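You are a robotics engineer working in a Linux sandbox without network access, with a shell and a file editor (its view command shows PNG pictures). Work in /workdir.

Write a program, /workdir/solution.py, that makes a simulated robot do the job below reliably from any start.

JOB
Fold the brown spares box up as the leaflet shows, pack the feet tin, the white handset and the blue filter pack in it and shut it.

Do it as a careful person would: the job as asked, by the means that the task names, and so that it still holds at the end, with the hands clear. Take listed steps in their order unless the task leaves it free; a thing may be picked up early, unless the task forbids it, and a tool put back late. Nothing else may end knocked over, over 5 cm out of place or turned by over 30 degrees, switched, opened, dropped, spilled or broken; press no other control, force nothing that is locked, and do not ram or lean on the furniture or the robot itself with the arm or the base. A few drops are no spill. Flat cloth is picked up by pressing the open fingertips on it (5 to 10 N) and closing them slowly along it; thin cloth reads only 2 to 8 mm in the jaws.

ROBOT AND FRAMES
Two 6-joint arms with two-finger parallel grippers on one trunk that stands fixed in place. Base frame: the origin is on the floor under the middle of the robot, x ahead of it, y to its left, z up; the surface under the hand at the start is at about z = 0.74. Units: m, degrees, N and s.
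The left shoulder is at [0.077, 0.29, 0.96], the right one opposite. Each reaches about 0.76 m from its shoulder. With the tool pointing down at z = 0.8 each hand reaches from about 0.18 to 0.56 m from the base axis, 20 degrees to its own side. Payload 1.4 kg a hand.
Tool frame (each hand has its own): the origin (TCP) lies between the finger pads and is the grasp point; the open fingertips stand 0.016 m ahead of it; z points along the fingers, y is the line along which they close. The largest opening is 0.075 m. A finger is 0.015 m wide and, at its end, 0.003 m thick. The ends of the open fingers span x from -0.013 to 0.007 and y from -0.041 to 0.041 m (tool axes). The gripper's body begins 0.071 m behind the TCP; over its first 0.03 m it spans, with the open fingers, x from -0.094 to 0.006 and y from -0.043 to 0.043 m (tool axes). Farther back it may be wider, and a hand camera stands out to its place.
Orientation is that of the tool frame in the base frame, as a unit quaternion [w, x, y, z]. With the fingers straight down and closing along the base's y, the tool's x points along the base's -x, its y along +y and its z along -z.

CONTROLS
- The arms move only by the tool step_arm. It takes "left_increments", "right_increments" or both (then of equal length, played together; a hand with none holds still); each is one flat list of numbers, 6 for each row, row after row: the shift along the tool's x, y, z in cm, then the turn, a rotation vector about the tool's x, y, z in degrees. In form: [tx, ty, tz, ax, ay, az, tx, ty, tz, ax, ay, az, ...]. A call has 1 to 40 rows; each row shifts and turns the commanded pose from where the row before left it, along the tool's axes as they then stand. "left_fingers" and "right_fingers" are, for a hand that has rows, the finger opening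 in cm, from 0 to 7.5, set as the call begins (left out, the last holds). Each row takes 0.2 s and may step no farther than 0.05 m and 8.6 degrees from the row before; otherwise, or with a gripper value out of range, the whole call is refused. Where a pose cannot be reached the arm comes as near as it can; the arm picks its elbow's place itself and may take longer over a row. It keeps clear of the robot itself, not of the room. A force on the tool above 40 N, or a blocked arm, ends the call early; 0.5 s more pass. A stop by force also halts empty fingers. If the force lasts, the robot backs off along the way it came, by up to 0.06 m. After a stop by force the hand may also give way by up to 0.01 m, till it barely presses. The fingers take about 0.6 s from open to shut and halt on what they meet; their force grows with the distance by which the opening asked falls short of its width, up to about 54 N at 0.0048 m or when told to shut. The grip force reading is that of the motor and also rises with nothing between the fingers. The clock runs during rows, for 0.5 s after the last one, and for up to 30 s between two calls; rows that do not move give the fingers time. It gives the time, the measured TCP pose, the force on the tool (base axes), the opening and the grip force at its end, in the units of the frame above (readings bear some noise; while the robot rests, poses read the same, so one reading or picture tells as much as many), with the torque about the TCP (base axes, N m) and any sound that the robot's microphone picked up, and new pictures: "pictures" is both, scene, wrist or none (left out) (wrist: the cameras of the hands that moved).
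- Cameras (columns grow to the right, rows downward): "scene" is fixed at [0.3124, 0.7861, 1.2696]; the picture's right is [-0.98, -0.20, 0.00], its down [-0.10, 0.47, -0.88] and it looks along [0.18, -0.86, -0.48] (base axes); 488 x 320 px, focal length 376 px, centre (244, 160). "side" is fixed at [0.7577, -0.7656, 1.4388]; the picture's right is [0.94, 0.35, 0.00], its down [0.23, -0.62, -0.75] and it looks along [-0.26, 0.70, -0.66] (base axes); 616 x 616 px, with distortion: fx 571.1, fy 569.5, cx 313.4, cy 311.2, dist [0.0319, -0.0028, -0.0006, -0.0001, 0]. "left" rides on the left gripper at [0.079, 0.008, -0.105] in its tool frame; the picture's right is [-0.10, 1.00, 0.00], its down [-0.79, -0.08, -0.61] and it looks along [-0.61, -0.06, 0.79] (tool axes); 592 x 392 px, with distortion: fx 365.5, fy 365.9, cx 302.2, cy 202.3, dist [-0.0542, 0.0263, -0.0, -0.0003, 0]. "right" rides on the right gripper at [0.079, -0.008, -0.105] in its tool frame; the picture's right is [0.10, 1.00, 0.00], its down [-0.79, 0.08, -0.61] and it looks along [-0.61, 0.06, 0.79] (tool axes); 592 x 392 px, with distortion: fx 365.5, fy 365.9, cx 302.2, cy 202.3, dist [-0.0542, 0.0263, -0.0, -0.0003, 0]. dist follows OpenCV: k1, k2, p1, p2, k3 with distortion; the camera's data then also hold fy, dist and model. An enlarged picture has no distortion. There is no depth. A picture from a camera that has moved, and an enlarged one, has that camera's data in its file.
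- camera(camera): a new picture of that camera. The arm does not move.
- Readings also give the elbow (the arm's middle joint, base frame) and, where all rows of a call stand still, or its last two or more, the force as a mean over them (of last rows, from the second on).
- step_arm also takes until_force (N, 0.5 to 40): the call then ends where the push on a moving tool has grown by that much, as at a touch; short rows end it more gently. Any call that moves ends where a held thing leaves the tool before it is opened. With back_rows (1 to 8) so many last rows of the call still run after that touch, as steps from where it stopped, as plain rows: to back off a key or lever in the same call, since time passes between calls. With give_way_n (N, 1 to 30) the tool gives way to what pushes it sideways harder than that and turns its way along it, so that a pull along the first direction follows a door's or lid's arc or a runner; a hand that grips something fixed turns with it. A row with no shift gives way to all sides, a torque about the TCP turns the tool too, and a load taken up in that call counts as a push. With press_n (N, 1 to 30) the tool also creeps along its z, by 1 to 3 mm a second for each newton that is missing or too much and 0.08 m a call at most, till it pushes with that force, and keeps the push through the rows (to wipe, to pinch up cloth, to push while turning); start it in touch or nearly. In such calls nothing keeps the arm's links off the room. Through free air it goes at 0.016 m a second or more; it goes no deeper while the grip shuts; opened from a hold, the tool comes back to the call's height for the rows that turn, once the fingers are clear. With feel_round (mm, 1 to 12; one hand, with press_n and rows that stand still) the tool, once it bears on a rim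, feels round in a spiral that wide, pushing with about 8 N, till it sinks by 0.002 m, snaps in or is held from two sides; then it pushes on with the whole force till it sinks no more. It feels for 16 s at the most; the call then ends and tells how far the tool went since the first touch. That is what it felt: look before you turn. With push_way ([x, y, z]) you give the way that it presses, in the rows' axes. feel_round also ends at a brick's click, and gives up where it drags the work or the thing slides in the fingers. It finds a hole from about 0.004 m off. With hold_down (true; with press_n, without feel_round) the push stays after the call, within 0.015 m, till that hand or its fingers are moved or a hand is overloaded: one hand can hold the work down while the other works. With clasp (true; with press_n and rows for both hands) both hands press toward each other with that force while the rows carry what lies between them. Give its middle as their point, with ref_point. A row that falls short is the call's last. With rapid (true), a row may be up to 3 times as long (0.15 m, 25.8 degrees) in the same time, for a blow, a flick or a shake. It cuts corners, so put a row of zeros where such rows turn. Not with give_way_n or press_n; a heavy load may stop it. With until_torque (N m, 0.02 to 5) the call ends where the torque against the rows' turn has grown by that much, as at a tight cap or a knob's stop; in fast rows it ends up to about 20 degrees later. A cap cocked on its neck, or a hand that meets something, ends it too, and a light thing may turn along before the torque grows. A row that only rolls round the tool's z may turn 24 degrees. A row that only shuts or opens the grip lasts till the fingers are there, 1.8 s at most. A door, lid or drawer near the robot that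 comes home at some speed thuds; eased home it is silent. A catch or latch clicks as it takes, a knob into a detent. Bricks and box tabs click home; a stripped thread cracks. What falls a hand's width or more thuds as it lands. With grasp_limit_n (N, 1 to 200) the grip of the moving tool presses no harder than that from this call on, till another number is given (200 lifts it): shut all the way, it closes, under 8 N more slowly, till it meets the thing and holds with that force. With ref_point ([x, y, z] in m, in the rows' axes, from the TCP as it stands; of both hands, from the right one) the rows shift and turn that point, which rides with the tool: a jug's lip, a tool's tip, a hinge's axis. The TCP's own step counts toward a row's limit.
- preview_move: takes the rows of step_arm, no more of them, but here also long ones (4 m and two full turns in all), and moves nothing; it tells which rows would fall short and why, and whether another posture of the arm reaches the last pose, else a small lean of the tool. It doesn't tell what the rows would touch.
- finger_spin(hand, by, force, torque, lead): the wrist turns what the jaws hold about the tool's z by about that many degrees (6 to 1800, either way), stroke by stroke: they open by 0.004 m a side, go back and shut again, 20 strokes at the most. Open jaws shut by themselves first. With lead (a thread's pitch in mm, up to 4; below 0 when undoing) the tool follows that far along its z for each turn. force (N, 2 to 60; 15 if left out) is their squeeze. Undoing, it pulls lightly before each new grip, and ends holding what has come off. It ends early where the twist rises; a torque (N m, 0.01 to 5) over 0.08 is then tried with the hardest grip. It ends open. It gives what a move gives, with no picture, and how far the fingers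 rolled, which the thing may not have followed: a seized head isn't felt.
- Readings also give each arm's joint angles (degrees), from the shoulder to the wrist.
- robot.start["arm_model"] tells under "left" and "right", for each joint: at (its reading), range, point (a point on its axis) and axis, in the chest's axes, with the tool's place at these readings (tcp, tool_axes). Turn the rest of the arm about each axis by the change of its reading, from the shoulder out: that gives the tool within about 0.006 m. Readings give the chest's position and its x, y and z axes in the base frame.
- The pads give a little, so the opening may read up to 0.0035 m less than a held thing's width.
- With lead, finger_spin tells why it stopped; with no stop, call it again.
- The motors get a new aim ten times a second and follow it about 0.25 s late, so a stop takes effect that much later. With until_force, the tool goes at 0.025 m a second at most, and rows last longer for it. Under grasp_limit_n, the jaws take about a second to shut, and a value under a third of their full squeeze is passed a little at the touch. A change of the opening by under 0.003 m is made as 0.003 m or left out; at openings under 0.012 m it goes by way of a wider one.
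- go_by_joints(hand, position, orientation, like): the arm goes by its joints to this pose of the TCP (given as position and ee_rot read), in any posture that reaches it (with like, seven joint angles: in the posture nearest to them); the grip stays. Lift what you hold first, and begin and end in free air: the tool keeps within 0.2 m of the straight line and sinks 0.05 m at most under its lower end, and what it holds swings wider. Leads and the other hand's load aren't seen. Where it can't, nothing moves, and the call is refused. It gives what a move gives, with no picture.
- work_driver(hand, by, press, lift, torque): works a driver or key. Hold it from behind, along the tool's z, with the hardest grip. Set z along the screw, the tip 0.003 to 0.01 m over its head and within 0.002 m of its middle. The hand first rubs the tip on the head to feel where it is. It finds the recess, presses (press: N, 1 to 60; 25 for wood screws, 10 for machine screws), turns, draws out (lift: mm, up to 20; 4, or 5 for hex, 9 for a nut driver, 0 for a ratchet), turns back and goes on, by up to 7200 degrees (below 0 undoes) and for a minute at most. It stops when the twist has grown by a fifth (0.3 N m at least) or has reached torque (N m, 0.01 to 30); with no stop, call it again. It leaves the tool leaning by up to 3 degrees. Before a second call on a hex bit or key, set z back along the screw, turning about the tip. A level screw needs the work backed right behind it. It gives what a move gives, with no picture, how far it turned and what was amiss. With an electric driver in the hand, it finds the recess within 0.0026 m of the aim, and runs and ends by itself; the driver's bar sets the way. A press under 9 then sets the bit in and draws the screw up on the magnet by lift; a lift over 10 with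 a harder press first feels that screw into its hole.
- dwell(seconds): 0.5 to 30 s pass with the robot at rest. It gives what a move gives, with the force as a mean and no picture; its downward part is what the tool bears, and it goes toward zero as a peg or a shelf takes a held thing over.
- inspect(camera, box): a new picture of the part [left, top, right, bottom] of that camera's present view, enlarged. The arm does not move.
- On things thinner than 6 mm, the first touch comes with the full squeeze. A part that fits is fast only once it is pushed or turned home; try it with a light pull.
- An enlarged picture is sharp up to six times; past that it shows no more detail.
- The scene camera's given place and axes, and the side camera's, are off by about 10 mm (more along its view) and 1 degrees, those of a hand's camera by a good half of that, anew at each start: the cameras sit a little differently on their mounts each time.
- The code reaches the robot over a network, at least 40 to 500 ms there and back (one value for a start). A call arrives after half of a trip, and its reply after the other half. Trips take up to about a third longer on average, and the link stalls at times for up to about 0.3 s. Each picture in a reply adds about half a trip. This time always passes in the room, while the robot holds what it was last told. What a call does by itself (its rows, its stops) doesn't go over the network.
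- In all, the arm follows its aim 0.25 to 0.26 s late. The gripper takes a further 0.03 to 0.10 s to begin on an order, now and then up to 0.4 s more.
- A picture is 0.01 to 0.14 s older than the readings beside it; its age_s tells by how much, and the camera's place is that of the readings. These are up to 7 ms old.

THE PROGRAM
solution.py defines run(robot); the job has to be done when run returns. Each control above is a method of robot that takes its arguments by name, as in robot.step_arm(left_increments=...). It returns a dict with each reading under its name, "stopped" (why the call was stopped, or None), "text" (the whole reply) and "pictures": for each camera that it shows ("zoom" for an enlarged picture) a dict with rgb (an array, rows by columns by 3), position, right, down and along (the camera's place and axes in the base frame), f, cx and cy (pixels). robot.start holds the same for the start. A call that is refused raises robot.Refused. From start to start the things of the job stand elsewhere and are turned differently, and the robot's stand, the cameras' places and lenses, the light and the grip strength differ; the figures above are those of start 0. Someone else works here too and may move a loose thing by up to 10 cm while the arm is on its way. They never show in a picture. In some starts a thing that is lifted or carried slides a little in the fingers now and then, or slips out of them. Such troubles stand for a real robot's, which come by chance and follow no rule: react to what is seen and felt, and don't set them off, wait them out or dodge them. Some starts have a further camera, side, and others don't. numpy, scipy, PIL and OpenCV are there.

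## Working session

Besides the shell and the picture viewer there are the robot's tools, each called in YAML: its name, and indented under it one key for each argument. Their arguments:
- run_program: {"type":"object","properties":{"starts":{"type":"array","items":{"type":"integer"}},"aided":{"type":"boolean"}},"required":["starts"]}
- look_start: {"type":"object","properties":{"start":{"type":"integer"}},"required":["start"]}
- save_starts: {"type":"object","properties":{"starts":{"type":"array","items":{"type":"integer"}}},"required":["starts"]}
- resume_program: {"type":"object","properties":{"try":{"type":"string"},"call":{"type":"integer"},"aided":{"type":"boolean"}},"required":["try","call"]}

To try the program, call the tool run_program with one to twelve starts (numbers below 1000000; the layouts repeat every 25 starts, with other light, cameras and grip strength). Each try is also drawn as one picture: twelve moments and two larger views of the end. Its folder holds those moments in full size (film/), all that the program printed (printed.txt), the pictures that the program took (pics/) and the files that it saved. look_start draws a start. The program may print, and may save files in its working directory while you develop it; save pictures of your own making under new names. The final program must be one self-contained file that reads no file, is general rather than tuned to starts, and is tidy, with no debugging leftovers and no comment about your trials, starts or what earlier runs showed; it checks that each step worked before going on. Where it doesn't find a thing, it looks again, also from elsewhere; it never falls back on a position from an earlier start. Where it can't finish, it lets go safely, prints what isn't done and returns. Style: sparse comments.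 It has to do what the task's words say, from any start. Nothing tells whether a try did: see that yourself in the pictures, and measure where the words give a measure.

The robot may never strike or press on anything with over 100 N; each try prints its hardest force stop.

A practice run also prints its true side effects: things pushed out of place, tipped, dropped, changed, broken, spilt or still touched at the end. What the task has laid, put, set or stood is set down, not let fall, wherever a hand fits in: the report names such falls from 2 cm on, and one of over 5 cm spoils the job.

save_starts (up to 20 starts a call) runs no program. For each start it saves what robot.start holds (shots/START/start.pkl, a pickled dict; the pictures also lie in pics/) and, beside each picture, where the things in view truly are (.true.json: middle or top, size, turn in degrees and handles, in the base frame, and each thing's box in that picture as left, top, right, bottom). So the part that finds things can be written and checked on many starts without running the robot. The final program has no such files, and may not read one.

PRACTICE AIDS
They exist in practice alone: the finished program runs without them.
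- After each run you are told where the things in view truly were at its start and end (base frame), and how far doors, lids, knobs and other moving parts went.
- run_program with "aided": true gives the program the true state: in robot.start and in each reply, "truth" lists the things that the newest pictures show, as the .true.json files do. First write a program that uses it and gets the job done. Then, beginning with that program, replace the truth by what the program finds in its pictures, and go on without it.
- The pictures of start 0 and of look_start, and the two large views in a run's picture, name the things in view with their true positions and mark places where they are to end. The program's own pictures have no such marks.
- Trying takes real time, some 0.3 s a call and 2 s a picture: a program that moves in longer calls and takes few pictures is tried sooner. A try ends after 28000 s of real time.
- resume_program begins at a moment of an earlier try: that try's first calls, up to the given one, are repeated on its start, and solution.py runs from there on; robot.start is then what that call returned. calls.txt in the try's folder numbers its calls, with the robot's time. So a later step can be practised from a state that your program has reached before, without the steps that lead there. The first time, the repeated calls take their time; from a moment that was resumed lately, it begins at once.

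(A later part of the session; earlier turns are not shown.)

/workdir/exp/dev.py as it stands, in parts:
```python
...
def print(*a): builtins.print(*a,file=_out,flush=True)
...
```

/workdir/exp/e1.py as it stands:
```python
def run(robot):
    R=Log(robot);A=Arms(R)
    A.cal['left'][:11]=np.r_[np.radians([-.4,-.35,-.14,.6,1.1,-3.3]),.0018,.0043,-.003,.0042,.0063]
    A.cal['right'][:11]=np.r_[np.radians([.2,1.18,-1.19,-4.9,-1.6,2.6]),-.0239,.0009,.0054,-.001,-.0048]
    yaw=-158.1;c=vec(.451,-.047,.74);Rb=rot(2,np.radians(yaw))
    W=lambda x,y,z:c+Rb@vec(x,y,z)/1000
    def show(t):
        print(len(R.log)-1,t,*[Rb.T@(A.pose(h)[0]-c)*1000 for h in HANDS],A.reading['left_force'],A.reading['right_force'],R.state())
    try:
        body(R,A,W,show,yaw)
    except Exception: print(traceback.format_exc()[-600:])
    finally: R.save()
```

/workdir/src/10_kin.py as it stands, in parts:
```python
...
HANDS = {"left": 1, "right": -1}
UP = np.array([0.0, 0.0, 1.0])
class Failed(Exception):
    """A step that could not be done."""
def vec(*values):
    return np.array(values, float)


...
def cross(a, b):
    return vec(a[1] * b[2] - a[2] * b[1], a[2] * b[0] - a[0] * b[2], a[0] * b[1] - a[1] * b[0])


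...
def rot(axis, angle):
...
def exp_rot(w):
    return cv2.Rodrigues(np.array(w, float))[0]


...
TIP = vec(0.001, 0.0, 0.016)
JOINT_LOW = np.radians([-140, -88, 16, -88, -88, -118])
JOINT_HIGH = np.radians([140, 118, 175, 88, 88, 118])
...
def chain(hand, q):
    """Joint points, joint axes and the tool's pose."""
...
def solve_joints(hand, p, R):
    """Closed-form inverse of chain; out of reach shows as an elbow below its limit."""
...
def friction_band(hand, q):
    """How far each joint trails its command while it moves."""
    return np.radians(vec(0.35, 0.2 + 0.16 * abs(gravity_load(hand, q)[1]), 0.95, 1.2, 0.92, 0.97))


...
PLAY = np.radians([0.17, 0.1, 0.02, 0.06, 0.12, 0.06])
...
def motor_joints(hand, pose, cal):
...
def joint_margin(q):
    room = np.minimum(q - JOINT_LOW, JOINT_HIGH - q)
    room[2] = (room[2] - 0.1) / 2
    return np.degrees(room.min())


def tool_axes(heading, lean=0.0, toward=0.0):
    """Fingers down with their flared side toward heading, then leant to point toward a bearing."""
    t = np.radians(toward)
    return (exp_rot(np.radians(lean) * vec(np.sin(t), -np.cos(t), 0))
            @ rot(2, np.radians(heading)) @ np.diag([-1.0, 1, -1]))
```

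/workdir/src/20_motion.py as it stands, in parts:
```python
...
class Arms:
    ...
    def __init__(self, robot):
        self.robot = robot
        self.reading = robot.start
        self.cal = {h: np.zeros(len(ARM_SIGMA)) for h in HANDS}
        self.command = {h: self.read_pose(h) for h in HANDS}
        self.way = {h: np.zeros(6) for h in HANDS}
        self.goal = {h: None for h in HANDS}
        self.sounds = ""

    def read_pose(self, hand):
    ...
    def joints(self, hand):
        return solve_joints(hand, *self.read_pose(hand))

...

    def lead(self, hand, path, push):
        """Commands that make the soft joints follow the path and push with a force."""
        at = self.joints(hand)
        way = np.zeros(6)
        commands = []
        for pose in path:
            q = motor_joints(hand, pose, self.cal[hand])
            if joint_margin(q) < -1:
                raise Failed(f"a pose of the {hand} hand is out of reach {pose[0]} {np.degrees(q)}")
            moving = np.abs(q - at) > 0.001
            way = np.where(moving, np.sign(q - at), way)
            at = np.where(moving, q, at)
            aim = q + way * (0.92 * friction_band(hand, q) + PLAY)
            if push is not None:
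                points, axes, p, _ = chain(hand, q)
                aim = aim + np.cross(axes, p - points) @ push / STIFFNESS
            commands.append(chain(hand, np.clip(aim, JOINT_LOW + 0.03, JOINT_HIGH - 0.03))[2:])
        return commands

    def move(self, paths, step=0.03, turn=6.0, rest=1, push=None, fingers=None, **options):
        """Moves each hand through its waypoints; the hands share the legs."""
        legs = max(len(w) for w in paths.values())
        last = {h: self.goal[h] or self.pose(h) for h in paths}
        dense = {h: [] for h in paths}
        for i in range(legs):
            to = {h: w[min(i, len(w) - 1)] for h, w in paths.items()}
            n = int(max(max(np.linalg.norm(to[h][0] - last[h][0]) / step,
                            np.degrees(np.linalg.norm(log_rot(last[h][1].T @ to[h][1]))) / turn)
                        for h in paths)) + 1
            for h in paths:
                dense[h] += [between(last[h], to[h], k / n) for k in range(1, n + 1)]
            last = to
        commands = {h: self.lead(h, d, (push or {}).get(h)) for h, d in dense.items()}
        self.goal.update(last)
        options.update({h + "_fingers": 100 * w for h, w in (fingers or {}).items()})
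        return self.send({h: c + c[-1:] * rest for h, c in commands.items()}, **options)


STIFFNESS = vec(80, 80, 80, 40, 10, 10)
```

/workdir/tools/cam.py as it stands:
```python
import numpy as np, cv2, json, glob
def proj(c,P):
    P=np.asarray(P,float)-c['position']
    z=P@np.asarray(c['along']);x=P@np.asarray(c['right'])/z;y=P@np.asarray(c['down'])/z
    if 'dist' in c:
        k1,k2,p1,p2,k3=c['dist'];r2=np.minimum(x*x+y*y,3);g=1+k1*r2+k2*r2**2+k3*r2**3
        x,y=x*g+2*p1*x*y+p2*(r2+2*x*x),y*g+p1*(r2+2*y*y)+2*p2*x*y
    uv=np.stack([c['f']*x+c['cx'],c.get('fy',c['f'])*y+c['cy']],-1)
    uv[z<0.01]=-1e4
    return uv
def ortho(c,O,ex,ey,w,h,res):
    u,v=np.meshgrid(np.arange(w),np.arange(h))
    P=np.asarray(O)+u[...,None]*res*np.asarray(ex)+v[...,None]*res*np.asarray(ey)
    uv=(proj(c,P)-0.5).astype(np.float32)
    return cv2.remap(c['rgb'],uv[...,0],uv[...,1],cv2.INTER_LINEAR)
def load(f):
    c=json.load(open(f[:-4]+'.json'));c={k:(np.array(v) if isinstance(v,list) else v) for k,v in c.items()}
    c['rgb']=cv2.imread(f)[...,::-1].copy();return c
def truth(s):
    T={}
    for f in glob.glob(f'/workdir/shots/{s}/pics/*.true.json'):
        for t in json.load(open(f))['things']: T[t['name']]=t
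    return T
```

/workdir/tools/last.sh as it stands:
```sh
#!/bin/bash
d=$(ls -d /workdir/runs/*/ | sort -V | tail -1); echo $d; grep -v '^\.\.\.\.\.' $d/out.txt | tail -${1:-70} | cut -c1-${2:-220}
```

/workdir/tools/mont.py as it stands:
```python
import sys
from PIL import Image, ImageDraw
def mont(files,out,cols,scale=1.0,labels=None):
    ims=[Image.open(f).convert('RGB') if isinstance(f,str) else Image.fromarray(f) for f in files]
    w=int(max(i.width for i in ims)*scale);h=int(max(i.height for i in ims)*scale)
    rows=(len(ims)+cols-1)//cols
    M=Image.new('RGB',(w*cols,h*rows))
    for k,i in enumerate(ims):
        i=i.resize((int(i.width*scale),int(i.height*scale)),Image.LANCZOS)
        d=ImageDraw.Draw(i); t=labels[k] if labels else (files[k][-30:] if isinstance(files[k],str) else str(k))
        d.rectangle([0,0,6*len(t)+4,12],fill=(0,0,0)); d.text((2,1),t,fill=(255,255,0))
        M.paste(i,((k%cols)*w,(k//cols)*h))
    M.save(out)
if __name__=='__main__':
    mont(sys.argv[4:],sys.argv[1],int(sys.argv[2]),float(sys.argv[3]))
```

```bash
cd /workdir; python3 - <<'E'
s=open('src/20_motion.py').read()
a=s.index("    def lead(");b=s.index("    def move(")
s=s[:a]+'''    def lead(self, hand, path, push):
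        """Commands that make the soft joints follow the path and push with a force."""
        commands = []
        for pose in path:
            q = motor_joints(hand, pose, self.cal[hand])
            if joint_margin(q) < -1:
                raise Failed(f"a pose of the {hand} hand is out of reach {pose[0]} {np.degrees(q)}")
            moving = np.abs(q - self.aimed[hand]) > 0.001
            way = np.where(moving, np.sign(q - self.aimed[hand]), self.leading[hand])
            self.trim[hand] *= (way == self.leading[hand]) * np.exp(-np.abs(q - self.aimed[hand]) / 0.2)
            self.aimed[hand] = np.where(moving, q, self.aimed[hand])
            self.leading[hand] = way
            aim = q + way * (0.85 * self.rub[hand] * friction_band(hand, q) + PLAY) + self.trim[hand]
            if push is not None:
                points, axes, p, _ = chain(hand, q)
                aim = aim + np.cross(axes, p - points) @ push / STIFFNESS
            commands.append(chain(hand, np.clip(aim, JOINT_LOW + 0.03, JOINT_HIGH - 0.03))[2:])
        return commands

    def settle(self, hands, within=0.0012, tries=5):
        """Works off what is left of the error, in free air."""
        for _ in range(tries):
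            off = [h for h in hands if np.linalg.norm(self.pose(h)[0] - self.goal[h][0]) > within]
            if not off:
                return
            for h in off:
                error = (motor_joints(h, self.goal[h], self.cal[h]) + PLAY * self.way[h]
                         - self.joints(h))
                error *= np.abs(error) > vec(0.0012, 0.0012, 0.0012, 0.002, 0.003, 0.008)
                turned = error * self.leading[h] < 0
                self.trim[h] = np.where(turned, 0, np.clip(self.trim[h] + 0.9 * error, -0.03, 0.03))
                self.leading[h] = np.where(error != 0, np.sign(error), self.leading[h])
            self.move({h: [self.goal[h]] for h in off}, rest=0)

'''+s[b:]
s=s.replace('''        self.sounds = ""
''','''        self.aimed = {h: self.joints(h) for h in HANDS}
        self.leading = {h: np.zeros(6) for h in HANDS}
        self.trim = {h: np.zeros(6) for h in HANDS}
        self.rub = {h: np.ones(6) for h in HANDS}
''')
open('src/20_motion.py','w').write(s)
s=open('exp/e1.py').read()
s=s.replace("""    W=lambda x,y,z:c+Rb@vec(x,y,z)/1000
    def show(t):
""","""    def frame():
        loc={'':(0,0),' back wall':(0,86.5),' front wall':(0,-86.5),' right side':(86.5,0),' left side':(-86.5,0)}
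        T=R.T;K=[k for k in loc if 'brown spares box'+k in R.fresh];b=T['brown spares box']
        return vec(*b['centre'][:2],.74),rot(2,np.radians(b['yaw']))
    def W(x,y,z):
        return W.c+W.R@vec(x,y,z)/1000
    def sync(): W.c,W.R=frame();W.yaw=R.T['brown spares box']['yaw']
    W.sync=sync;sync()
    def show(t):
        c,Rb=frame()
""")
open('exp/e1.py','w').write(s)
E
cat exp/e1.py - <<'E' | tools/build.sh
def body(R,A,W,show,yaw):
    H,F='left','right'
    OH=tool_axes(yaw+135,15,yaw+90);OF=tool_axes(yaw-90,25,yaw+180)
    A.move({H:[(W(-30,-40,100),OH),(W(-30,-40,15),OH)],F:[(W(150,40,100),OF),(W(138,40,20),OF)]},fingers={'left':.075,'right':0});show('above')
    for i in range(4): A.settle([H,F],tries=1);show('s')
    A.move({H:[(W(-30,-40,0),OH)]},step=.005)
    A.move({H:[(W(-30,-40,0),OH)]},push={H:vec(0,0,-15)},pictures='both');show('press')
    for nm,hd,lean in(('flat',-90,25),('flat',-90,0),('flat',-90,45),('flare',180,0),('diag',-45,30)):
      for over in(6,14):
        W.sync();OF=tool_axes(W.yaw+hd,lean,W.yaw+180)
        try:
            A.move({F:[(W(144,40,25),OF),(W(142,40,6),OF)]});A.settle([F])
            A.move({F:[(W(142,40,2),OF),(W(133-over,40,2),OF)]},step=.003);show(f'{nm} {lean} {over} pushed')
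            for z in(6,10,16):A.move({F:[(W(133-over,40,z),OF)]},step=.002);show(z)
            A.move({F:[(W(150,40,16),OF)]});show('off')
            if R.T['brown spares box right side']['now']>1:
                A.move({F:[(W(150,40,40),OF),(W(120,40,40),OF),(W(120,40,0),OF),(W(120,40,25),OF)]});show('flattened')
        except Failed as e: print(e);A.goal[F]=None
E
```

```text
(no output)
```

run_program:
  starts: [0]
  aided: true

```text
start 0: the program ran to its end; ended at 155 s after 176 calls; force stops 2, the hardest at 45 N; side effects: sb box is still touched; picture: runs/010_start0/film.png
truly, at the start (base frame, m): brown spares box middle [0.451, -0.047, 0.742], turned -158.0 degrees; feet tin middle [0.399, 0.304, 0.752], turned -49.0 degrees; brown spares box inside top [0.451, -0.048, 0.744], turned -158.0 degrees; white handset middle [0.643, 0.059, 0.748], turned 117.0 degrees; blue filter pack middle [0.663, -0.431, 0.75], turned -158.0 degrees; brown spares box right back ear middle [0.39, -0.188, 0.742], turned to -0.0 degrees (shut 90.0, open 0.0); brown spares box inner wall middle [0.391, 0.102, 0.742], turned to -0.0 degrees (shut 90.0, open 0.0); brown spares box right side middle [0.349, -0.088, 0.742], turned to 0.1 degrees (shut 90.0, open 0.0); brown spares box wall top middle [0.4, 0.079, 0.742], turned to -0.0 degrees (shut 90.0, open 0.0); brown spares box right front ear middle [0.308, 0.016, 0.742], turned to 0.0 degrees (shut 90.0, open 0.0); brown spares box front wall middle [0.41, 0.055, 0.742], turned to -0.0 degrees (shut 90.0, open 0.0); brown spares box right lid wing middle [0.44, -0.285, 0.742], turned to 0.0 degrees (shut 90.0, open 0.0); brown spares box back wall middle [0.492, -0.148, 0.742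], turned to 0.0 degrees (shut 90.0, open 0.0); brown spares box left front ear middle [0.51, 0.098, 0.743], turned to -0.0 degrees (shut 90.0, open 0.0); brown spares box lid middle [0.531, -0.245, 0.742], turned to -0.0 degrees (shut 90.0, open 0.0); brown spares box left back ear middle [0.592, -0.107, 0.743], turned to -0.0 degrees (shut 90.0, open 0.0)
truly, at the end (base frame, m): brown spares box middle [0.473, -0.042, 0.742], turned -160.0 degrees; feet tin middle [0.399, 0.304, 0.752], turned -49.0 degrees; brown spares box inside top [0.473, -0.044, 0.743], turned -160.0 degrees; white handset middle [0.643, 0.059, 0.748], turned 117.0 degrees; blue filter pack middle [0.663, -0.431, 0.75], turned -158.0 degrees; brown spares box front wall middle [0.435, 0.06, 0.742], turned to 0.4 degrees (shut 90.0, open 0.0); brown spares box right side middle [0.37, -0.081, 0.742], turned to 0.0 degrees (shut 90.0, open 0.0); brown spares box wall top middle [0.425, 0.084, 0.742], turned to -0.0 degrees (shut 90.0, open 0.0); brown spares box right back ear middle [0.408, -0.182, 0.742], turned to 0.0 degrees (shut 90.0, open 0.0); brown spares box inner wall middle [0.417, 0.108, 0.742], turned to -0.0 degrees (shut 90.0, open 0.0); brown spares box left side middle [0.575, -0.004, 0.742], turned to 0.3 degrees (shut 90.0, open 0.0); brown spares box left front ear middle [0.536, 0.1, 0.742], turned to 0.4 degrees (shut 90.0, open 0.0); brown spares box right front ear middle [0.331, 0.024, 0.742], turned to 0.4 degrees (shut 90.0, open 0.0); brown spares box back wall middle [0.511, -0.145, 0.742], turned to 0.7 degrees (shut 90.0, open 0.0); brown spares box right lid wing middle [0.455, -0.28, 0.743], turned to -0.0 degrees (shut 90.0, open 0.0); brown spares box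 left back ear middle [0.613, -0.106, 0.742], turned to -0.0 degrees (shut 90.0, open 0.0)
truly, parts that move: brown spares box right back ear turns from 90 (shut) to 0 (open) degrees: -0 at the start, -0 to -0 on the way, 0 at the end; brown spares box inner wall turns from 90 (shut) to 0 (open) degrees: -0 at the start, -0 to -0 on the way, -0 at the end; brown spares box right side turns from 90 (shut) to 0 (open) degrees: 0.1 at the start, 0 to 1.9 on the way, 0 at the end; brown spares box wall top turns from 90 (shut) to 0 (open) degrees: -0 at the start, -0 to -0 on the way, -0 at the end; brown spares box right front ear turns from 90 (shut) to 0 (open) degrees: 0 at the start, 0 to 0.4 on the way, 0.4 at the end; brown spares box front wall turns from 90 (shut) to 0 (open) degrees: -0 at the start, -0 to 0.4 on the way, 0.4 at the end; brown spares box right lid wing turns from 90 (shut) to 0 (open) degrees: 0 at the start, 0 to 0 on the way, -0 at the end; brown spares box back wall turns from 90 (shut) to 0 (open) degrees: 0 at the start, 0 to 0.8 on the way, 0.7 at the end
```

```bash
cd /workdir; tools/last.sh
```

```text
/workdir/runs/010_start0/
2 above [-26.1 -48.3  10.7] [143.2  40.2  17.8] [-1.1, -0.4, 1.1] [-1.1, 0.4, 1.3] box [0.451, -0.047, 0.742] -158.0 t0 
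4 s [-26.9 -47.1  11.2] [138.5  40.6  19.1] [-0.3, 1.2, -0.3] [-0.1, -0.6, 1.1] box [0.453, -0.049, 0.742] -159.0 t0 
6 s [-33.  -36.9  14.7] [137.4  40.7  19.6] [2.4, -0.9, -1.5] [-1.3, -0.7, 1.6] box [0.453, -0.049, 0.742] -159.0 t0 
8 s [-28.9 -41.5  14.4] [139.   39.4  18.9] [4.0, -2.3, -1.3] [0.2, 0.4, -1.9] box [0.453, -0.049, 0.742] -159.0 t0 
10 s [-25.9 -44.2  14.3] [140.4  39.1  18.2] [0.4, -0.8, -1.7] [1.3, 1.3, -0.8] box [0.453, -0.049, 0.742] -159.0 t0 
14 press [-26.3 -48.    6.2] [142.2  39.7  17.3] [-3.2, 0.7, 21.4] [0.3, 1.0, -1.1] box [0.453, -0.049, 0.741] -159.0 t0 
28 flat 25 6 pushed [-27.1 -47.6   5.8] [144.4  39.9   1.6] [-2.5, -0.1, 22.0] [-9.8, -3.2, 14.1] box [0.453, -0.049, 0.741] -159.0 t0 
30 6 [-27.1 -47.6   5.8] [144.7  38.7   1. ] [-3.7, 0.3, 23.9] [-7.1, -0.2, 5.1] box [0.453, -0.049, 0.741] -159.0 t0 
32 10 [-26.7 -47.8   5.7] [137.1  40.    4.2] [-1.6, -0.6, 23.5] [-0.3, 0.3, -1.1] box [0.453, -0.049, 0.741] -159.0 t0 
34 16 [-26.7 -47.8   5.7] [132.7  38.7  10.4] [-0.9, -1.0, 22.7] [-0.8, 1.1, -1.3] box [0.453, -0.049, 0.741] -159.0 t0 
36 off [-26.6 -47.9   5.6] [157.1  41.3   9.8] [-0.2, -1.1, 23.6] [2.1, 0.4, -1.7] box [0.453, -0.049, 0.741] -159.0 t0 
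42 flat 25 14 pushed [-26.6 -48.3   4.6] [130.4  39.2   1.5] [-1.0, -1.4, 21.3] [-6.7, -0.9, 8.0] box [0.453, -0.049, 0.741] -159.0 t0 
44 6 [-26.6 -48.3   4.6] [130.   39.    1.6] [-2.0, 0.1, 23.9] [-4.2, 0.1, 2.9] box [0.453, -0.049, 0.741] -159.0 t0 
46 10 [-26.8 -48.2   4.6] [129.9  39.7   1.4] [-2.9, -0.3, 25.2] [-1.9, -0.1, -2.5] box [0.453, -0.049, 0.741] -159.0 t0 
48 16 [-26.7 -48.2   4.6] [123.1  38.   10.1] [-1.9, -0.7, 23.2] [0.0, 0.6, -2.2] box [0.453, -0.049, 0.741] -159.0 t0 
50 off [-26.9 -48.    4.8] [156.5  40.8  10. ] [-1.9, -1.4, 23.0] [1.4, 0.7, -0.8] box [0.453, -0.049, 0.741] -159.0 t0 
58 flat 0 6 pushed [-25.5 -48.9   3.8] [136.6  38.3   1.2] [-1.5, -0.3, 24.1] [-1.8, -1.6, 0.8] box [0.454, -0.049, 0.741] -159.0 t0 
60 6 [-25.5 -48.9   3.8] [136.3  38.3   1.2] [-1.6, -0.7, 23.8] [0.5, 1.1, -0.1] box [0.454, -0.049, 0.741] -159.0 t0 
62 10 [-25.5 -48.9   3.8] [133.   37.6   5.6] [-0.7, -1.3, 23.3] [-0.2, 0.3, -1.7] box [0.454, -0.049, 0.741] -159.0 t0 
64 16 [-25.7 -48.5   4.1] [131.3  37.2   9.7] [-1.1, -1.0, 23.6] [-0.1, 0.4, -1.4] box [0.454, -0.049, 0.741] -159.0 t0 
66 off [-25.7 -48.5   4.1] [158.4  39.5  10.9] [-1.6, -1.5, 23.9] [1.9, 0.3, -1.0] box [0.454, -0.049, 0.741] -159.0 t0 
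80 flat 0 14 pushed [-25.9 -48.3   4.5] [132.2  39.8   0.8] [-3.0, -0.5, 24.0] [-1.4, -0.6, 0.9] box [0.454, -0.049, 0.741] -159.0 t0 
82 6 [-25.9 -48.3   4.5] [131.7  39.6   0.4] [-1.6, -0.7, 23.1] [-0.8, -0.9, -1.4] box [0.454, -0.049, 0.741] -159.0 t0 
84 10 [-25.9 -48.3   4.5] [131.5  39.4   2.8] [-1.8, -0.6, 23.3] [-0.6, 0.0, -1.8] box [0.454, -0.049, 0.742] -159.0 t0 sR=2
86 16 [-26.  -48.2   4.8] [126.6  38.9  10.2] [-2.1, 1.0, 22.5] [-1.4, 0.1, -1.1] box [0.454, -0.049, 0.741] -159.0 t0 sR=1
88 off [-26.  -48.2   4.8] [157.2  39.1  10.3] [-1.7, -0.9, 22.5] [2.2, 0.7, -1.1] box [0.454, -0.049, 0.741] -159.0 t0 sR=1
90 flattened [-26.  -48.2   4.8] [120.9  36.5  21.7] [-2.5, 0.4, 24.1] [-0.1, -0.7, -0.9] box [0.454, -0.049, 0.741] -159.0 t0 
STOP stopped in row 10 (right hand): the force on the tool passed its limit at 41 N (the readings are from after the stop); the commanded pose is now the measured one
STOP stopped in row 1 (right hand): the force on the tool passed its limit at 45 N (the readings are from after the stop); the commanded pose is now the measured one
104 flat 45 6 pushed [-26.3 -46.6   8.2] [141.8  40.    0.9] [0.6, -0.3, 0.2] [-15.4, -2.3, 14.7] box [0.454, -0.049, 0.742] -159.0 t0 
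106 6 [-26.3 -46.6   8.2] [140.5  41.9   1.3] [0.4, -0.5, -0.2] [-2.5, -0.4, -0.1] box [0.454, -0.049, 0.742] -159.0 t0 
108 10 [-26.3 -46.6   8.2] [139.1  43.1   4.3] [-0.2, 0.5, 1.2] [-0.7, -0.4, -2.1] box [0.454, -0.049, 0.742] -159.0 t0 
110 16 [-26.3 -46.6   8.2] [136.7  43.4  11. ] [-0.7, 0.4, 0.9] [-0.3, -0.7, -2.0] box [0.454, -0.049, 0.742] -159.0 t0 
112 off [-26.3 -46.6   8.2] [157.7  41.3  11.1] [0.2, 0.0, 0.2] [0.9, 0.4, -1.8] box [0.454, -0.049, 0.742] -159.0 t0 
126 flat 45 14 pushed [-26.2 -46.6   8.3] [142.3  40.1   0.8] [-0.5, 1.4, -1.2] [-24.7, -5.0, 23.6] box [0.454, -0.049, 0.742] -159.0 t0 
128 6 [-26.2 -46.6   8.3] [128.7  42.9   4.4] [0.1, 0.4, -0.3] [-0.8, 0.0, -0.6] box [0.454, -0.049, 0.742] -159.0 t0 
130 10 [-26.2 -46.6   8.3] [129.7  43.1   5.2] [-0.4, 0.0, 0.0] [-0.5, 0.0, -2.3] box [0.454, -0.049, 0.742] -159.0 t0 
132 16 [-26.2 -46.6   8.3] [128.6  42.7  10.9] [0.1, -0.5, 0.5] [0.6, 0.2, -2.5] box [0.454, -0.049, 0.742] -159.0 t0 
134 off [-26.2 -46.6   8.3] [157.5  41.6  10.8] [-0.5, 0.2, 0.3] [1.2, 0.5, -2.7] box [0.454, -0.049, 0.742] -159.0 t0 
148 flare 0 6 pushed [-23.1 -46.7   8.4] [138.1  40.    1.5] [0.9, 0.4, 0.2] [-3.2, -1.1, 1.8] box [0.457, -0.048, 0.742] -159.0 t0 
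150 6 [-23.1 -46.5   8.8] [136.7  38.    4.5] [0.4, -0.2, 0.0] [-0.1, 0.2, -0.4] box [0.458, -0.048, 0.742] -158.0 t0 
152 10 [-23.1 -46.5   8.8] [136.   38.3   5.4] [0.2, -0.8, 1.0] [0.2, -0.2, -2.0] box [0.458, -0.048, 0.742] -158.0 t0 
154 16 [-23.1 -46.5   8.8] [135.5  38.4  10.8] [0.3, 0.0, 0.4] [0.2, 0.6, -1.9] box [0.458, -0.048, 0.742] -158.0 t0 
156 off [-23.1 -46.5   8.8] [163.   36.9  12.9] [-0.7, -0.2, 0.0] [2.6, 0.7, -1.0] box [0.458, -0.048, 0.742] -158.0 t0 
168 flare 0 14 pushed [ -8.8 -47.8   8.8] [138.8  42.3   1.7] [-0.1, -0.7, 0.5] [-2.9, 0.3, 1.0] box [0.471, -0.044, 0.742] -159.0 t0 
170 6 [ -6.5 -47.6   8.8] [138.6  42.4   3.5] [0.1, 0.1, -0.7] [-0.7, -0.2, -1.3] box [0.473, -0.043, 0.742] -159.0 t0 
172 10 [ -5.7 -47.7   8.8] [136.5  45.    5.4] [0.1, -0.1, -0.2] [0.1, -0.2, -1.3] box [0.473, -0.043, 0.742] -160.0 t0 
174 16 [ -5.7 -47.7   8.8] [137.1  45.   10.2] [0.0, 0.9, 0.1] [0.0, 0.5, -1.4] box [0.473, -0.043, 0.742] -160.0 t0 
176 off [ -5.4 -46.7   8.8] [170.7  46.9  13.2] [-0.5, 0.0, -0.5] [1.7, 0.8, -1.1] box [0.473, -0.042, 0.742] -160.0 t0 
a pose of the right hand is out of reach [ 0.4 -0.1  0.8] [  39.3   22.3  150.6  -16.3   -7.8 -120.4]
a pose of the right hand is out of reach [ 0.4 -0.1  0.8] [  39.3   22.3  150.6  -16.3   -7.8 -120.4]
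```

```bash
cd /workdir; cat > tools/lib.py <<'E'
import sys,glob,pickle,json
sys.path.insert(0,'/workdir/tools')
for _f in sorted(glob.glob('/workdir/src/[0-8]*.py')): exec(compile(open(_f).read(),_f,'exec'))
np.set_printoptions(precision=2,suppress=True,linewidth=200)
from mont import mont
from cam import load,truth
def q2R(q): return Rotation.from_quat([q[1],q[2],q[3],q[0]]).as_matrix()
def rdir(n): return sorted(glob.glob(f'/workdir/runs/{n}*'))[-1]
def getlog(n): return pickle.load(open(rdir(n)+'/log.pkl','rb'))
def rpose(r,h): R=q2R(r[h+'_ee_rot']);return np.array(r[h+'_position'])+R@TIP,R
E
python3 - <<'E'
exec(open('tools/lib.py').read())
for run in('008','010'):
  L=getlog(run)
  for h in HANDS:
    p,R=np.array(L[0][2][h+'_position']),q2R(L[0][2][h+'_ee_rot']);E=[];T=[]
    for i,(n,k,r) in enumerate(L):
        if n!='step_arm':continue
        if r['stopped']:break
        for row in np.reshape(k.get(h+'_increments',[]),(-1,6)): p=p+R@row[:3]/100;R=R@exp_rot(np.radians(row[3:]))
        q=solve_joints(h,*rpose(r,h));qc=solve_joints(h,p+R@TIP,R);P,A,_,_=chain(h,q)
        tau=np.cross(A,r[h+'_position']-P)@r[h+'_force']+A@r[h+'_ft_torque']
        if np.linalg.norm(r[h+'_force'])>6 and h+'_increments' in k: print(run,h,i,np.degrees(qc-q),-tau,r[h+'_force'],r[h+'_ft_torque'],np.degrees(q).round())
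E
```

```text
008 left 14 [-0.01  2.67  1.1  -2.79  0.96 -1.  ] [-0.32  2.19  0.58 -0.43  0.23 -0.05] [-1.3, 2.0, 6.2] [0.05, 0.05, -0.04] [-30.  50.  88.  31. -10. -50.]
008 left 16 [ 0.01  5.02  2.57 -0.48  3.38  0.51] [0.08 5.81 2.86 0.07 0.84 0.14] [-0.8, 0.4, 13.9] [0.02, 0.0, 0.0] [-30.  50.  88.  30. -10. -50.]
008 right 12 [ 0.15  1.64  0.76 -1.73 -0.79  0.07] [-0.44  1.46  0.1  -0.07  0.05 -0.02] [-3.1, 0.1, 7.1] [0.05, 0.04, 0.01] [ 35.  24. 145.  -9.  -4. -80.]
008 right 14 [-0.1   2.53 -0.8  -3.    1.87  0.75] [-0.02  2.16 -1.35 -0.87  0.57 -0.06] [-7.4, -3.9, 13.9] [0.11, 0.03, 0.13] [ 36.  25. 145.  -9.  -5. -80.]
008 right 16 [-0.79  1.86  0.69 -1.84  1.98 -1.09] [-0.53  2.59  0.22 -0.09  0.28  0.02] [-4.8, -0.5, 12.5] [0.06, 0.06, 0.05] [ 36.  24. 145.  -9.  -5. -80.]
008 right 18 [-1.09  2.4  -1.41 -0.78  1.99 -1.21] [-0.96  2.09 -1.44 -0.94  0.02 -0.19] [-9.6, -1.2, 13.6] [0.14, -0.01, 0.05] [ 36.  25. 144.  -7.  -5. -80.]
008 right 20 [-1.23  3.01 -1.61 -2.32  1.79 -1.46] [-1.27  2.46 -1.83 -1.27 -0.05 -0.23] [-11.9, -1.3, 16.3] [0.17, -0.01, 0.08] [ 36.  25. 143.  -5.  -5. -80.]
008 right 22 [-1.52  3.43 -1.69 -3.94  1.9  -1.75] [-1.15  3.45 -1.9  -1.55  0.24 -0.26] [-13.5, -2.5, 21.3] [0.17, 0.0, 0.09] [ 36.  25. 142.  -2.  -5. -80.]
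008 right 24 [-1.79  3.88 -1.92 -5.31  1.97 -1.98] [-1.79  3.95 -2.38 -2.02 -0.03 -0.4 ] [-17.0, -1.8, 24.8] [0.24, 0.02, 0.07] [ 36.  25. 140.  -0.  -5. -80.]
008 right 26 [-1.14 -0.19  0.06 -3.53  1.05 -1.86] [-0.88  1.75 -0.11 -0.34 -0.15 -0.08] [-5.0, 0.7, 8.8] [0.1, 0.01, 0.03] [ 35.  25. 141.  -0.  -4. -80.]
010 left 12 [-0.47  2.84  1.02 -2.93  0.74  0.61] [-0.12  2.58  0.99 -0.39 -0.01  0.08] [-1.0, 0.9, 6.2] [0.21, 0.01, 0.06] [-33.  61.  62.  45. -10.  -7.]
010 left 14 [-0.05  7.76  3.54 -2.62  1.83  1.33] [ 0.6   9.37  4.03 -0.81  0.09  0.14] [-3.2, 0.7, 21.4] [0.7, -0.19, 0.07] [-33.  61.  62.  45.  -8.  -7.]
010 right 28 [-1.56  2.45 -1.7  -2.67  1.27 -1.82] [-0.65  2.09 -1.79 -1.31  0.25 -0.24] [-9.8, -3.2, 14.1] [0.16, -0.07, 0.06] [ 40.  25. 141.  -2.  -6. -75.]
010 right 30 [-1.08 -0.45 -1.5  -2.22  0.38 -1.67] [-1.    0.31 -1.6  -0.96 -0.42 -0.24] [-7.1, -0.2, 5.1] [0.11, 0.0, 0.0] [ 39.  25. 140.  -1.  -5. -75.]
010 right 42 [-1.2   1.85 -1.41 -1.2   1.14 -1.55] [-0.76  1.2  -1.12 -0.79 -0.05 -0.19] [-6.7, -0.9, 8.0] [0.07, -0.03, -0.01] [ 39.  27. 139.  -2.  -6. -76.]
```

```bash
cd /workdir; sed -i 's/80, 80, 80, 40, 10, 10/75, 75, 75, 20, 11, 11/' src/20_motion.py
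cat exp/e1.py - <<'E' | tools/build.sh
def body(R,A,W,show,yaw):
    H,F='left','right'
    OH=tool_axes(yaw+135,15,yaw+135);OF=tool_axes(yaw-90,0,yaw+180)
    A.move({H:[(W(-30,-40,100),OH),(W(-30,-40,15),OH)],F:[(W(150,40,100),OF),(W(138,40,20),OF)]},fingers={'left':.075,'right':0});show('above')
    A.move({H:[(W(-30,-40,0),OH)]},step=.005)
    A.move({H:[(W(-30,-40,0),OH)]},push={H:vec(0,0,-17)},pictures='both');show('press')
    for nm,hd,lean,x0 in(('flat',-90,0,134),('flat',-90,15,134),('flat',-90,35,134)):
      for f in(5,10):
        W.sync();OF=tool_axes(W.yaw+hd,lean,W.yaw+180);d=-W.R[:,0]
        try:
            A.move({F:[(W(x0+6,20,25),OF),(W(x0+3,20,7),OF)]});A.settle([F])
            A.move({F:[(W(x0+3,20,1),OF)]},step=.003);show('down')
            A.move({F:[(W(x0-2,20,1),OF)]},step=.003,push={F:d*f-UP*2});show(f'{nm} {lean} {f} pushed')
            for z in(3,6,9,13):A.move({F:[(W(x0-2,20,z),OF)]},step=.002,push={F:d*f});show(z)
            if R.T['brown spares box right side']['now']>15:
                A.move({F:[(W(150,20,16),OF)]},pictures='both');show('off');return
            A.move({F:[(W(150,20,16),OF)]})
        except Failed as e: print(e);A.goal[F]=None
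E
```

```text
(no output)
```

run_program:
  starts: [0]
  aided: true

```text
start 0: the program ran to its end; ended at 70 s after 82 calls; force stops 0; side effects: sb box is still touched; picture: runs/011_start0/film.png
truly, at the start (base frame, m): brown spares box middle [0.451, -0.047, 0.742], turned -158.0 degrees; feet tin middle [0.399, 0.304, 0.752], turned -49.0 degrees; brown spares box inside top [0.451, -0.048, 0.744], turned -158.0 degrees; white handset middle [0.643, 0.059, 0.748], turned 117.0 degrees; blue filter pack middle [0.663, -0.431, 0.75], turned -158.0 degrees; brown spares box right back ear middle [0.39, -0.188, 0.742], turned to -0.0 degrees (shut 90.0, open 0.0); brown spares box inner wall middle [0.391, 0.102, 0.742], turned to -0.0 degrees (shut 90.0, open 0.0); brown spares box right side middle [0.349, -0.088, 0.742], turned to 0.1 degrees (shut 90.0, open 0.0); brown spares box wall top middle [0.4, 0.079, 0.742], turned to -0.0 degrees (shut 90.0, open 0.0); brown spares box right front ear middle [0.308, 0.016, 0.742], turned to 0.0 degrees (shut 90.0, open 0.0); brown spares box front wall middle [0.41, 0.055, 0.742], turned to -0.0 degrees (shut 90.0, open 0.0); brown spares box right lid wing middle [0.44, -0.285, 0.742], turned to 0.0 degrees (shut 90.0, open 0.0); brown spares box back wall middle [0.492, -0.148, 0.742], turned to 0.0 degrees (shut 90.0, open 0.0); brown spares box left front ear middle [0.51, 0.098, 0.743], turned to -0.0 degrees (shut 90.0, open 0.0); brown spares box lid middle [0.531, -0.245, 0.742], turned to -0.0 degrees (shut 90.0, open 0.0); brown spares box left back ear middle [0.592, -0.107, 0.743], turned to -0.0 degrees (shut 90.0, open 0.0)
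truly, at the end (base frame, m): brown spares box middle [0.451, -0.047, 0.741], turned -158.0 degrees; feet tin middle [0.399, 0.304, 0.752], turned -49.0 degrees; brown spares box inside top [0.452, -0.049, 0.743], turned -158.0 degrees; white handset middle [0.643, 0.059, 0.748], turned 117.0 degrees; blue filter pack middle [0.663, -0.431, 0.75], turned -158.0 degrees; brown spares box right side middle [0.35, -0.088, 0.742], turned to 0.2 degrees (shut 90.0, open 0.0); brown spares box front wall middle [0.41, 0.054, 0.742], turned to 0.0 degrees (shut 90.0, open 0.0); brown spares box left side middle [0.552, -0.007, 0.741], turned to 0.0 degrees (shut 90.0, open 0.0); brown spares box wall top middle [0.4, 0.078, 0.742], turned to -0.0 degrees (shut 90.0, open 0.0); brown spares box right back ear middle [0.39, -0.189, 0.742], turned to -0.0 degrees (shut 90.0, open 0.0); brown spares box left front ear middle [0.51, 0.097, 0.742], turned to 0.0 degrees (shut 90.0, open 0.0); brown spares box inner wall middle [0.391, 0.102, 0.742], turned to -0.0 degrees (shut 90.0, open 0.0); brown spares box right front ear middle [0.308, 0.016, 0.742], turned to 0.0 degrees (shut 90.0, open 0.0); brown spares box back wall middle [0.492, -0.149, 0.742], turned to 0.9 degrees (shut 90.0, open 0.0); brown spares box left back ear middle [0.592, -0.107, 0.742], turned to 0.0 degrees (shut 90.0, open 0.0); brown spares box right lid wing middle [0.439, -0.285, 0.744], turned to -0.0 degrees (shut 90.0, open 0.0)
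truly, parts that move: brown spares box right back ear turns from 90 (shut) to 0 (open) degrees: -0 at the start, -0 to -0 on the way, -0 at the end; brown spares box inner wall turns from 90 (shut) to 0 (open) degrees: -0 at the start, -0 to -0 on the way, -0 at the end; brown spares box right side turns from 90 (shut) to 0 (open) degrees: 0.1 at the start, 0.1 to 0.2 on the way, 0.2 at the end; brown spares box wall top turns from 90 (shut) to 0 (open) degrees: -0 at the start, -0 to -0 on the way, -0 at the end; brown spares box right front ear turns from 90 (shut) to 0 (open) degrees: 0 at the start, 0 to 0.1 on the way, 0 at the end; brown spares box front wall turns from 90 (shut) to 0 (open) degrees: -0 at the start, -0 to -0 on the way, 0 at the end; brown spares box right lid wing turns from 90 (shut) to 0 (open) degrees: 0 at the start, 0 to 0 on the way, -0 at the end; brown spares box back wall turns from 90 (shut) to 0 (open) degrees: 0 at the start, 0 to 0.9 on the way, 0.9 at the end
```

```bash
cd /workdir; tools/last.sh
```

```text
/workdir/runs/011_start0/
2 above [-28.3 -45.   11.1] [142.6  39.   19.2] [-0.6, -0.7, 0.1] [-1.1, 0.2, 1.0] box [0.451, -0.047, 0.742] -158.0 t0 
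6 press [-28.6 -43.5   0.6] [141.7  40.5  18.7] [-1.2, 2.1, 23.5] [0.7, 0.2, 1.6] box [0.451, -0.047, 0.741] -158.0 t0 
right hand would fall short: row 2 (row 2: the arm would meet the other arm; short by 0.021 m and 1.0 degrees; no clear posture reaches the last pose from here; it does with the tool turned by [6.0, -14.0, 0.0] degrees a
right hand would fall short: row 2 (row 2: the arm would meet the other arm; short by 0.011 m and 1.0 degrees; no clear posture reaches the last pose from here; it does with the tool turned by [6.0, -14.0, 0.0] degrees a
18 down [-28.5 -43.6   0.1] [139.6  21.    1.7] [-0.7, 1.7, 24.3] [0.3, -1.7, 4.6] box [0.451, -0.047, 0.741] -158.0 t0 
20 flat 15 5 pushed [-28.5 -43.6   0.1] [113.4  17.2  10.7] [-1.9, 4.4, 24.9] [-1.5, -0.4, 1.1] box [0.451, -0.047, 0.741] -158.0 t0 
22 3 [-28.5 -43.6   0.1] [111.5  16.8  12.6] [-1.4, 2.7, 24.7] [0.5, 1.0, -1.3] box [0.451, -0.047, 0.741] -158.0 t0 
24 6 [-28.5 -43.6   0.1] [109.2  15.9  15.9] [-1.8, 2.3, 25.2] [0.2, 0.4, -1.7] box [0.451, -0.047, 0.741] -158.0 t0 
26 9 [-28.5 -43.6   0.1] [107.6  15.4  18.8] [-0.9, 3.4, 25.3] [0.5, 0.4, -1.5] box [0.451, -0.047, 0.741] -158.0 t0 
28 13 [-28.6 -43.6   0.1] [104.6  14.3  23.9] [-1.2, 3.2, 24.3] [0.1, 0.2, -1.6] box [0.451, -0.047, 0.741] -158.0 t0 
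34 down [-28.7 -43.6   0.1] [139.   21.2   1.8] [-0.5, 1.1, 23.5] [-1.3, 0.4, 7.2] box [0.451, -0.047, 0.741] -158.0 t0 
36 flat 15 10 pushed [-28.7 -43.6   0.1] [85.8  7.9 24.3] [-2.2, 3.2, 24.1] [-1.1, -0.2, 0.4] box [0.451, -0.047, 0.741] -158.0 t0 
38 3 [-28.7 -43.6   0.1] [82.6  8.2 29. ] [-1.4, 2.4, 24.3] [0.2, -0.3, -1.7] box [0.451, -0.047, 0.741] -158.0 t0 
40 6 [-28.7 -43.6   0.1] [80.5  8.  32.8] [-1.5, 2.6, 24.6] [-0.2, 0.2, -1.1] box [0.451, -0.047, 0.741] -158.0 t0 
42 9 [-28.7 -43.6   0.1] [78.7  7.5 36.6] [-1.5, 2.5, 24.6] [-0.3, 0.4, -2.2] box [0.451, -0.047, 0.741] -158.0 t0 
44 13 [-28.7 -43.4   0.3] [76.6  7.  40.9] [-1.9, 2.6, 24.3] [-0.1, 0.3, -1.1] box [0.451, -0.047, 0.741] -158.0 t0 
52 down [-28.7 -43.4   0.3] [137.1  19.8   2.3] [-1.7, 3.4, 23.8] [-0.2, 0.0, 1.6] box [0.451, -0.047, 0.741] -158.0 t0 
54 flat 35 5 pushed [-28.7 -43.4   0.3] [114.4  13.7  12.2] [-0.9, 2.6, 24.2] [-0.7, -0.3, 1.5] box [0.451, -0.047, 0.741] -158.0 t0 
56 3 [-28.7 -43.4   0.3] [111.1  12.8  15.8] [-1.3, 2.4, 24.0] [-0.4, -0.8, -2.0] box [0.451, -0.047, 0.741] -158.0 t0 
58 6 [-28.7 -43.4   0.3] [108.3  12.1  20.6] [-0.8, 2.3, 25.0] [-0.5, 0.2, -2.3] box [0.451, -0.047, 0.741] -158.0 t0 
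60 9 [-28.8 -43.3   0.3] [108.8  13.4  23.9] [-1.4, 2.7, 24.0] [1.5, 1.1, -1.2] box [0.451, -0.047, 0.741] -158.0 t0 
62 13 [-28.9 -43.1   0.3] [109.   14.   28.9] [-1.7, 2.7, 24.0] [0.7, 0.8, -2.3] box [0.451, -0.047, 0.741] -158.0 t0 
70 down [-28.9 -43.1   0.3] [137.7  21.3   1.7] [-0.9, 2.0, 23.2] [-2.9, -2.9, 4.5] box [0.451, -0.047, 0.741] -158.0 t0 
72 flat 35 10 pushed [-28.9 -43.1   0.3] [100.2   9.9  21.7] [-1.5, 2.7, 25.1] [-0.6, 0.2, 1.4] box [0.451, -0.047, 0.741] -158.0 t0 
74 3 [-28.9 -43.1   0.3] [91.8  7.2 31.6] [-1.5, 2.5, 23.9] [0.3, -0.2, -1.3] box [0.451, -0.047, 0.741] -158.0 t0 
76 6 [-28.9 -43.1   0.3] [88.5  6.2 37.6] [-0.5, 2.1, 24.9] [-0.6, 0.0, -1.8] box [0.451, -0.047, 0.741] -158.0 t0 
78 9 [-29.  -43.    0.3] [89.2  7.3 40.2] [-1.2, 2.1, 24.4] [0.2, 1.4, -0.7] box [0.451, -0.047, 0.741] -158.0 t0 
80 13 [-29.  -43.    0.3] [87.2  6.3 46.4] [-1.8, 1.4, 23.9] [0.9, 1.4, -2.2] box [0.451, -0.047, 0.741] -158.0 t0 
```

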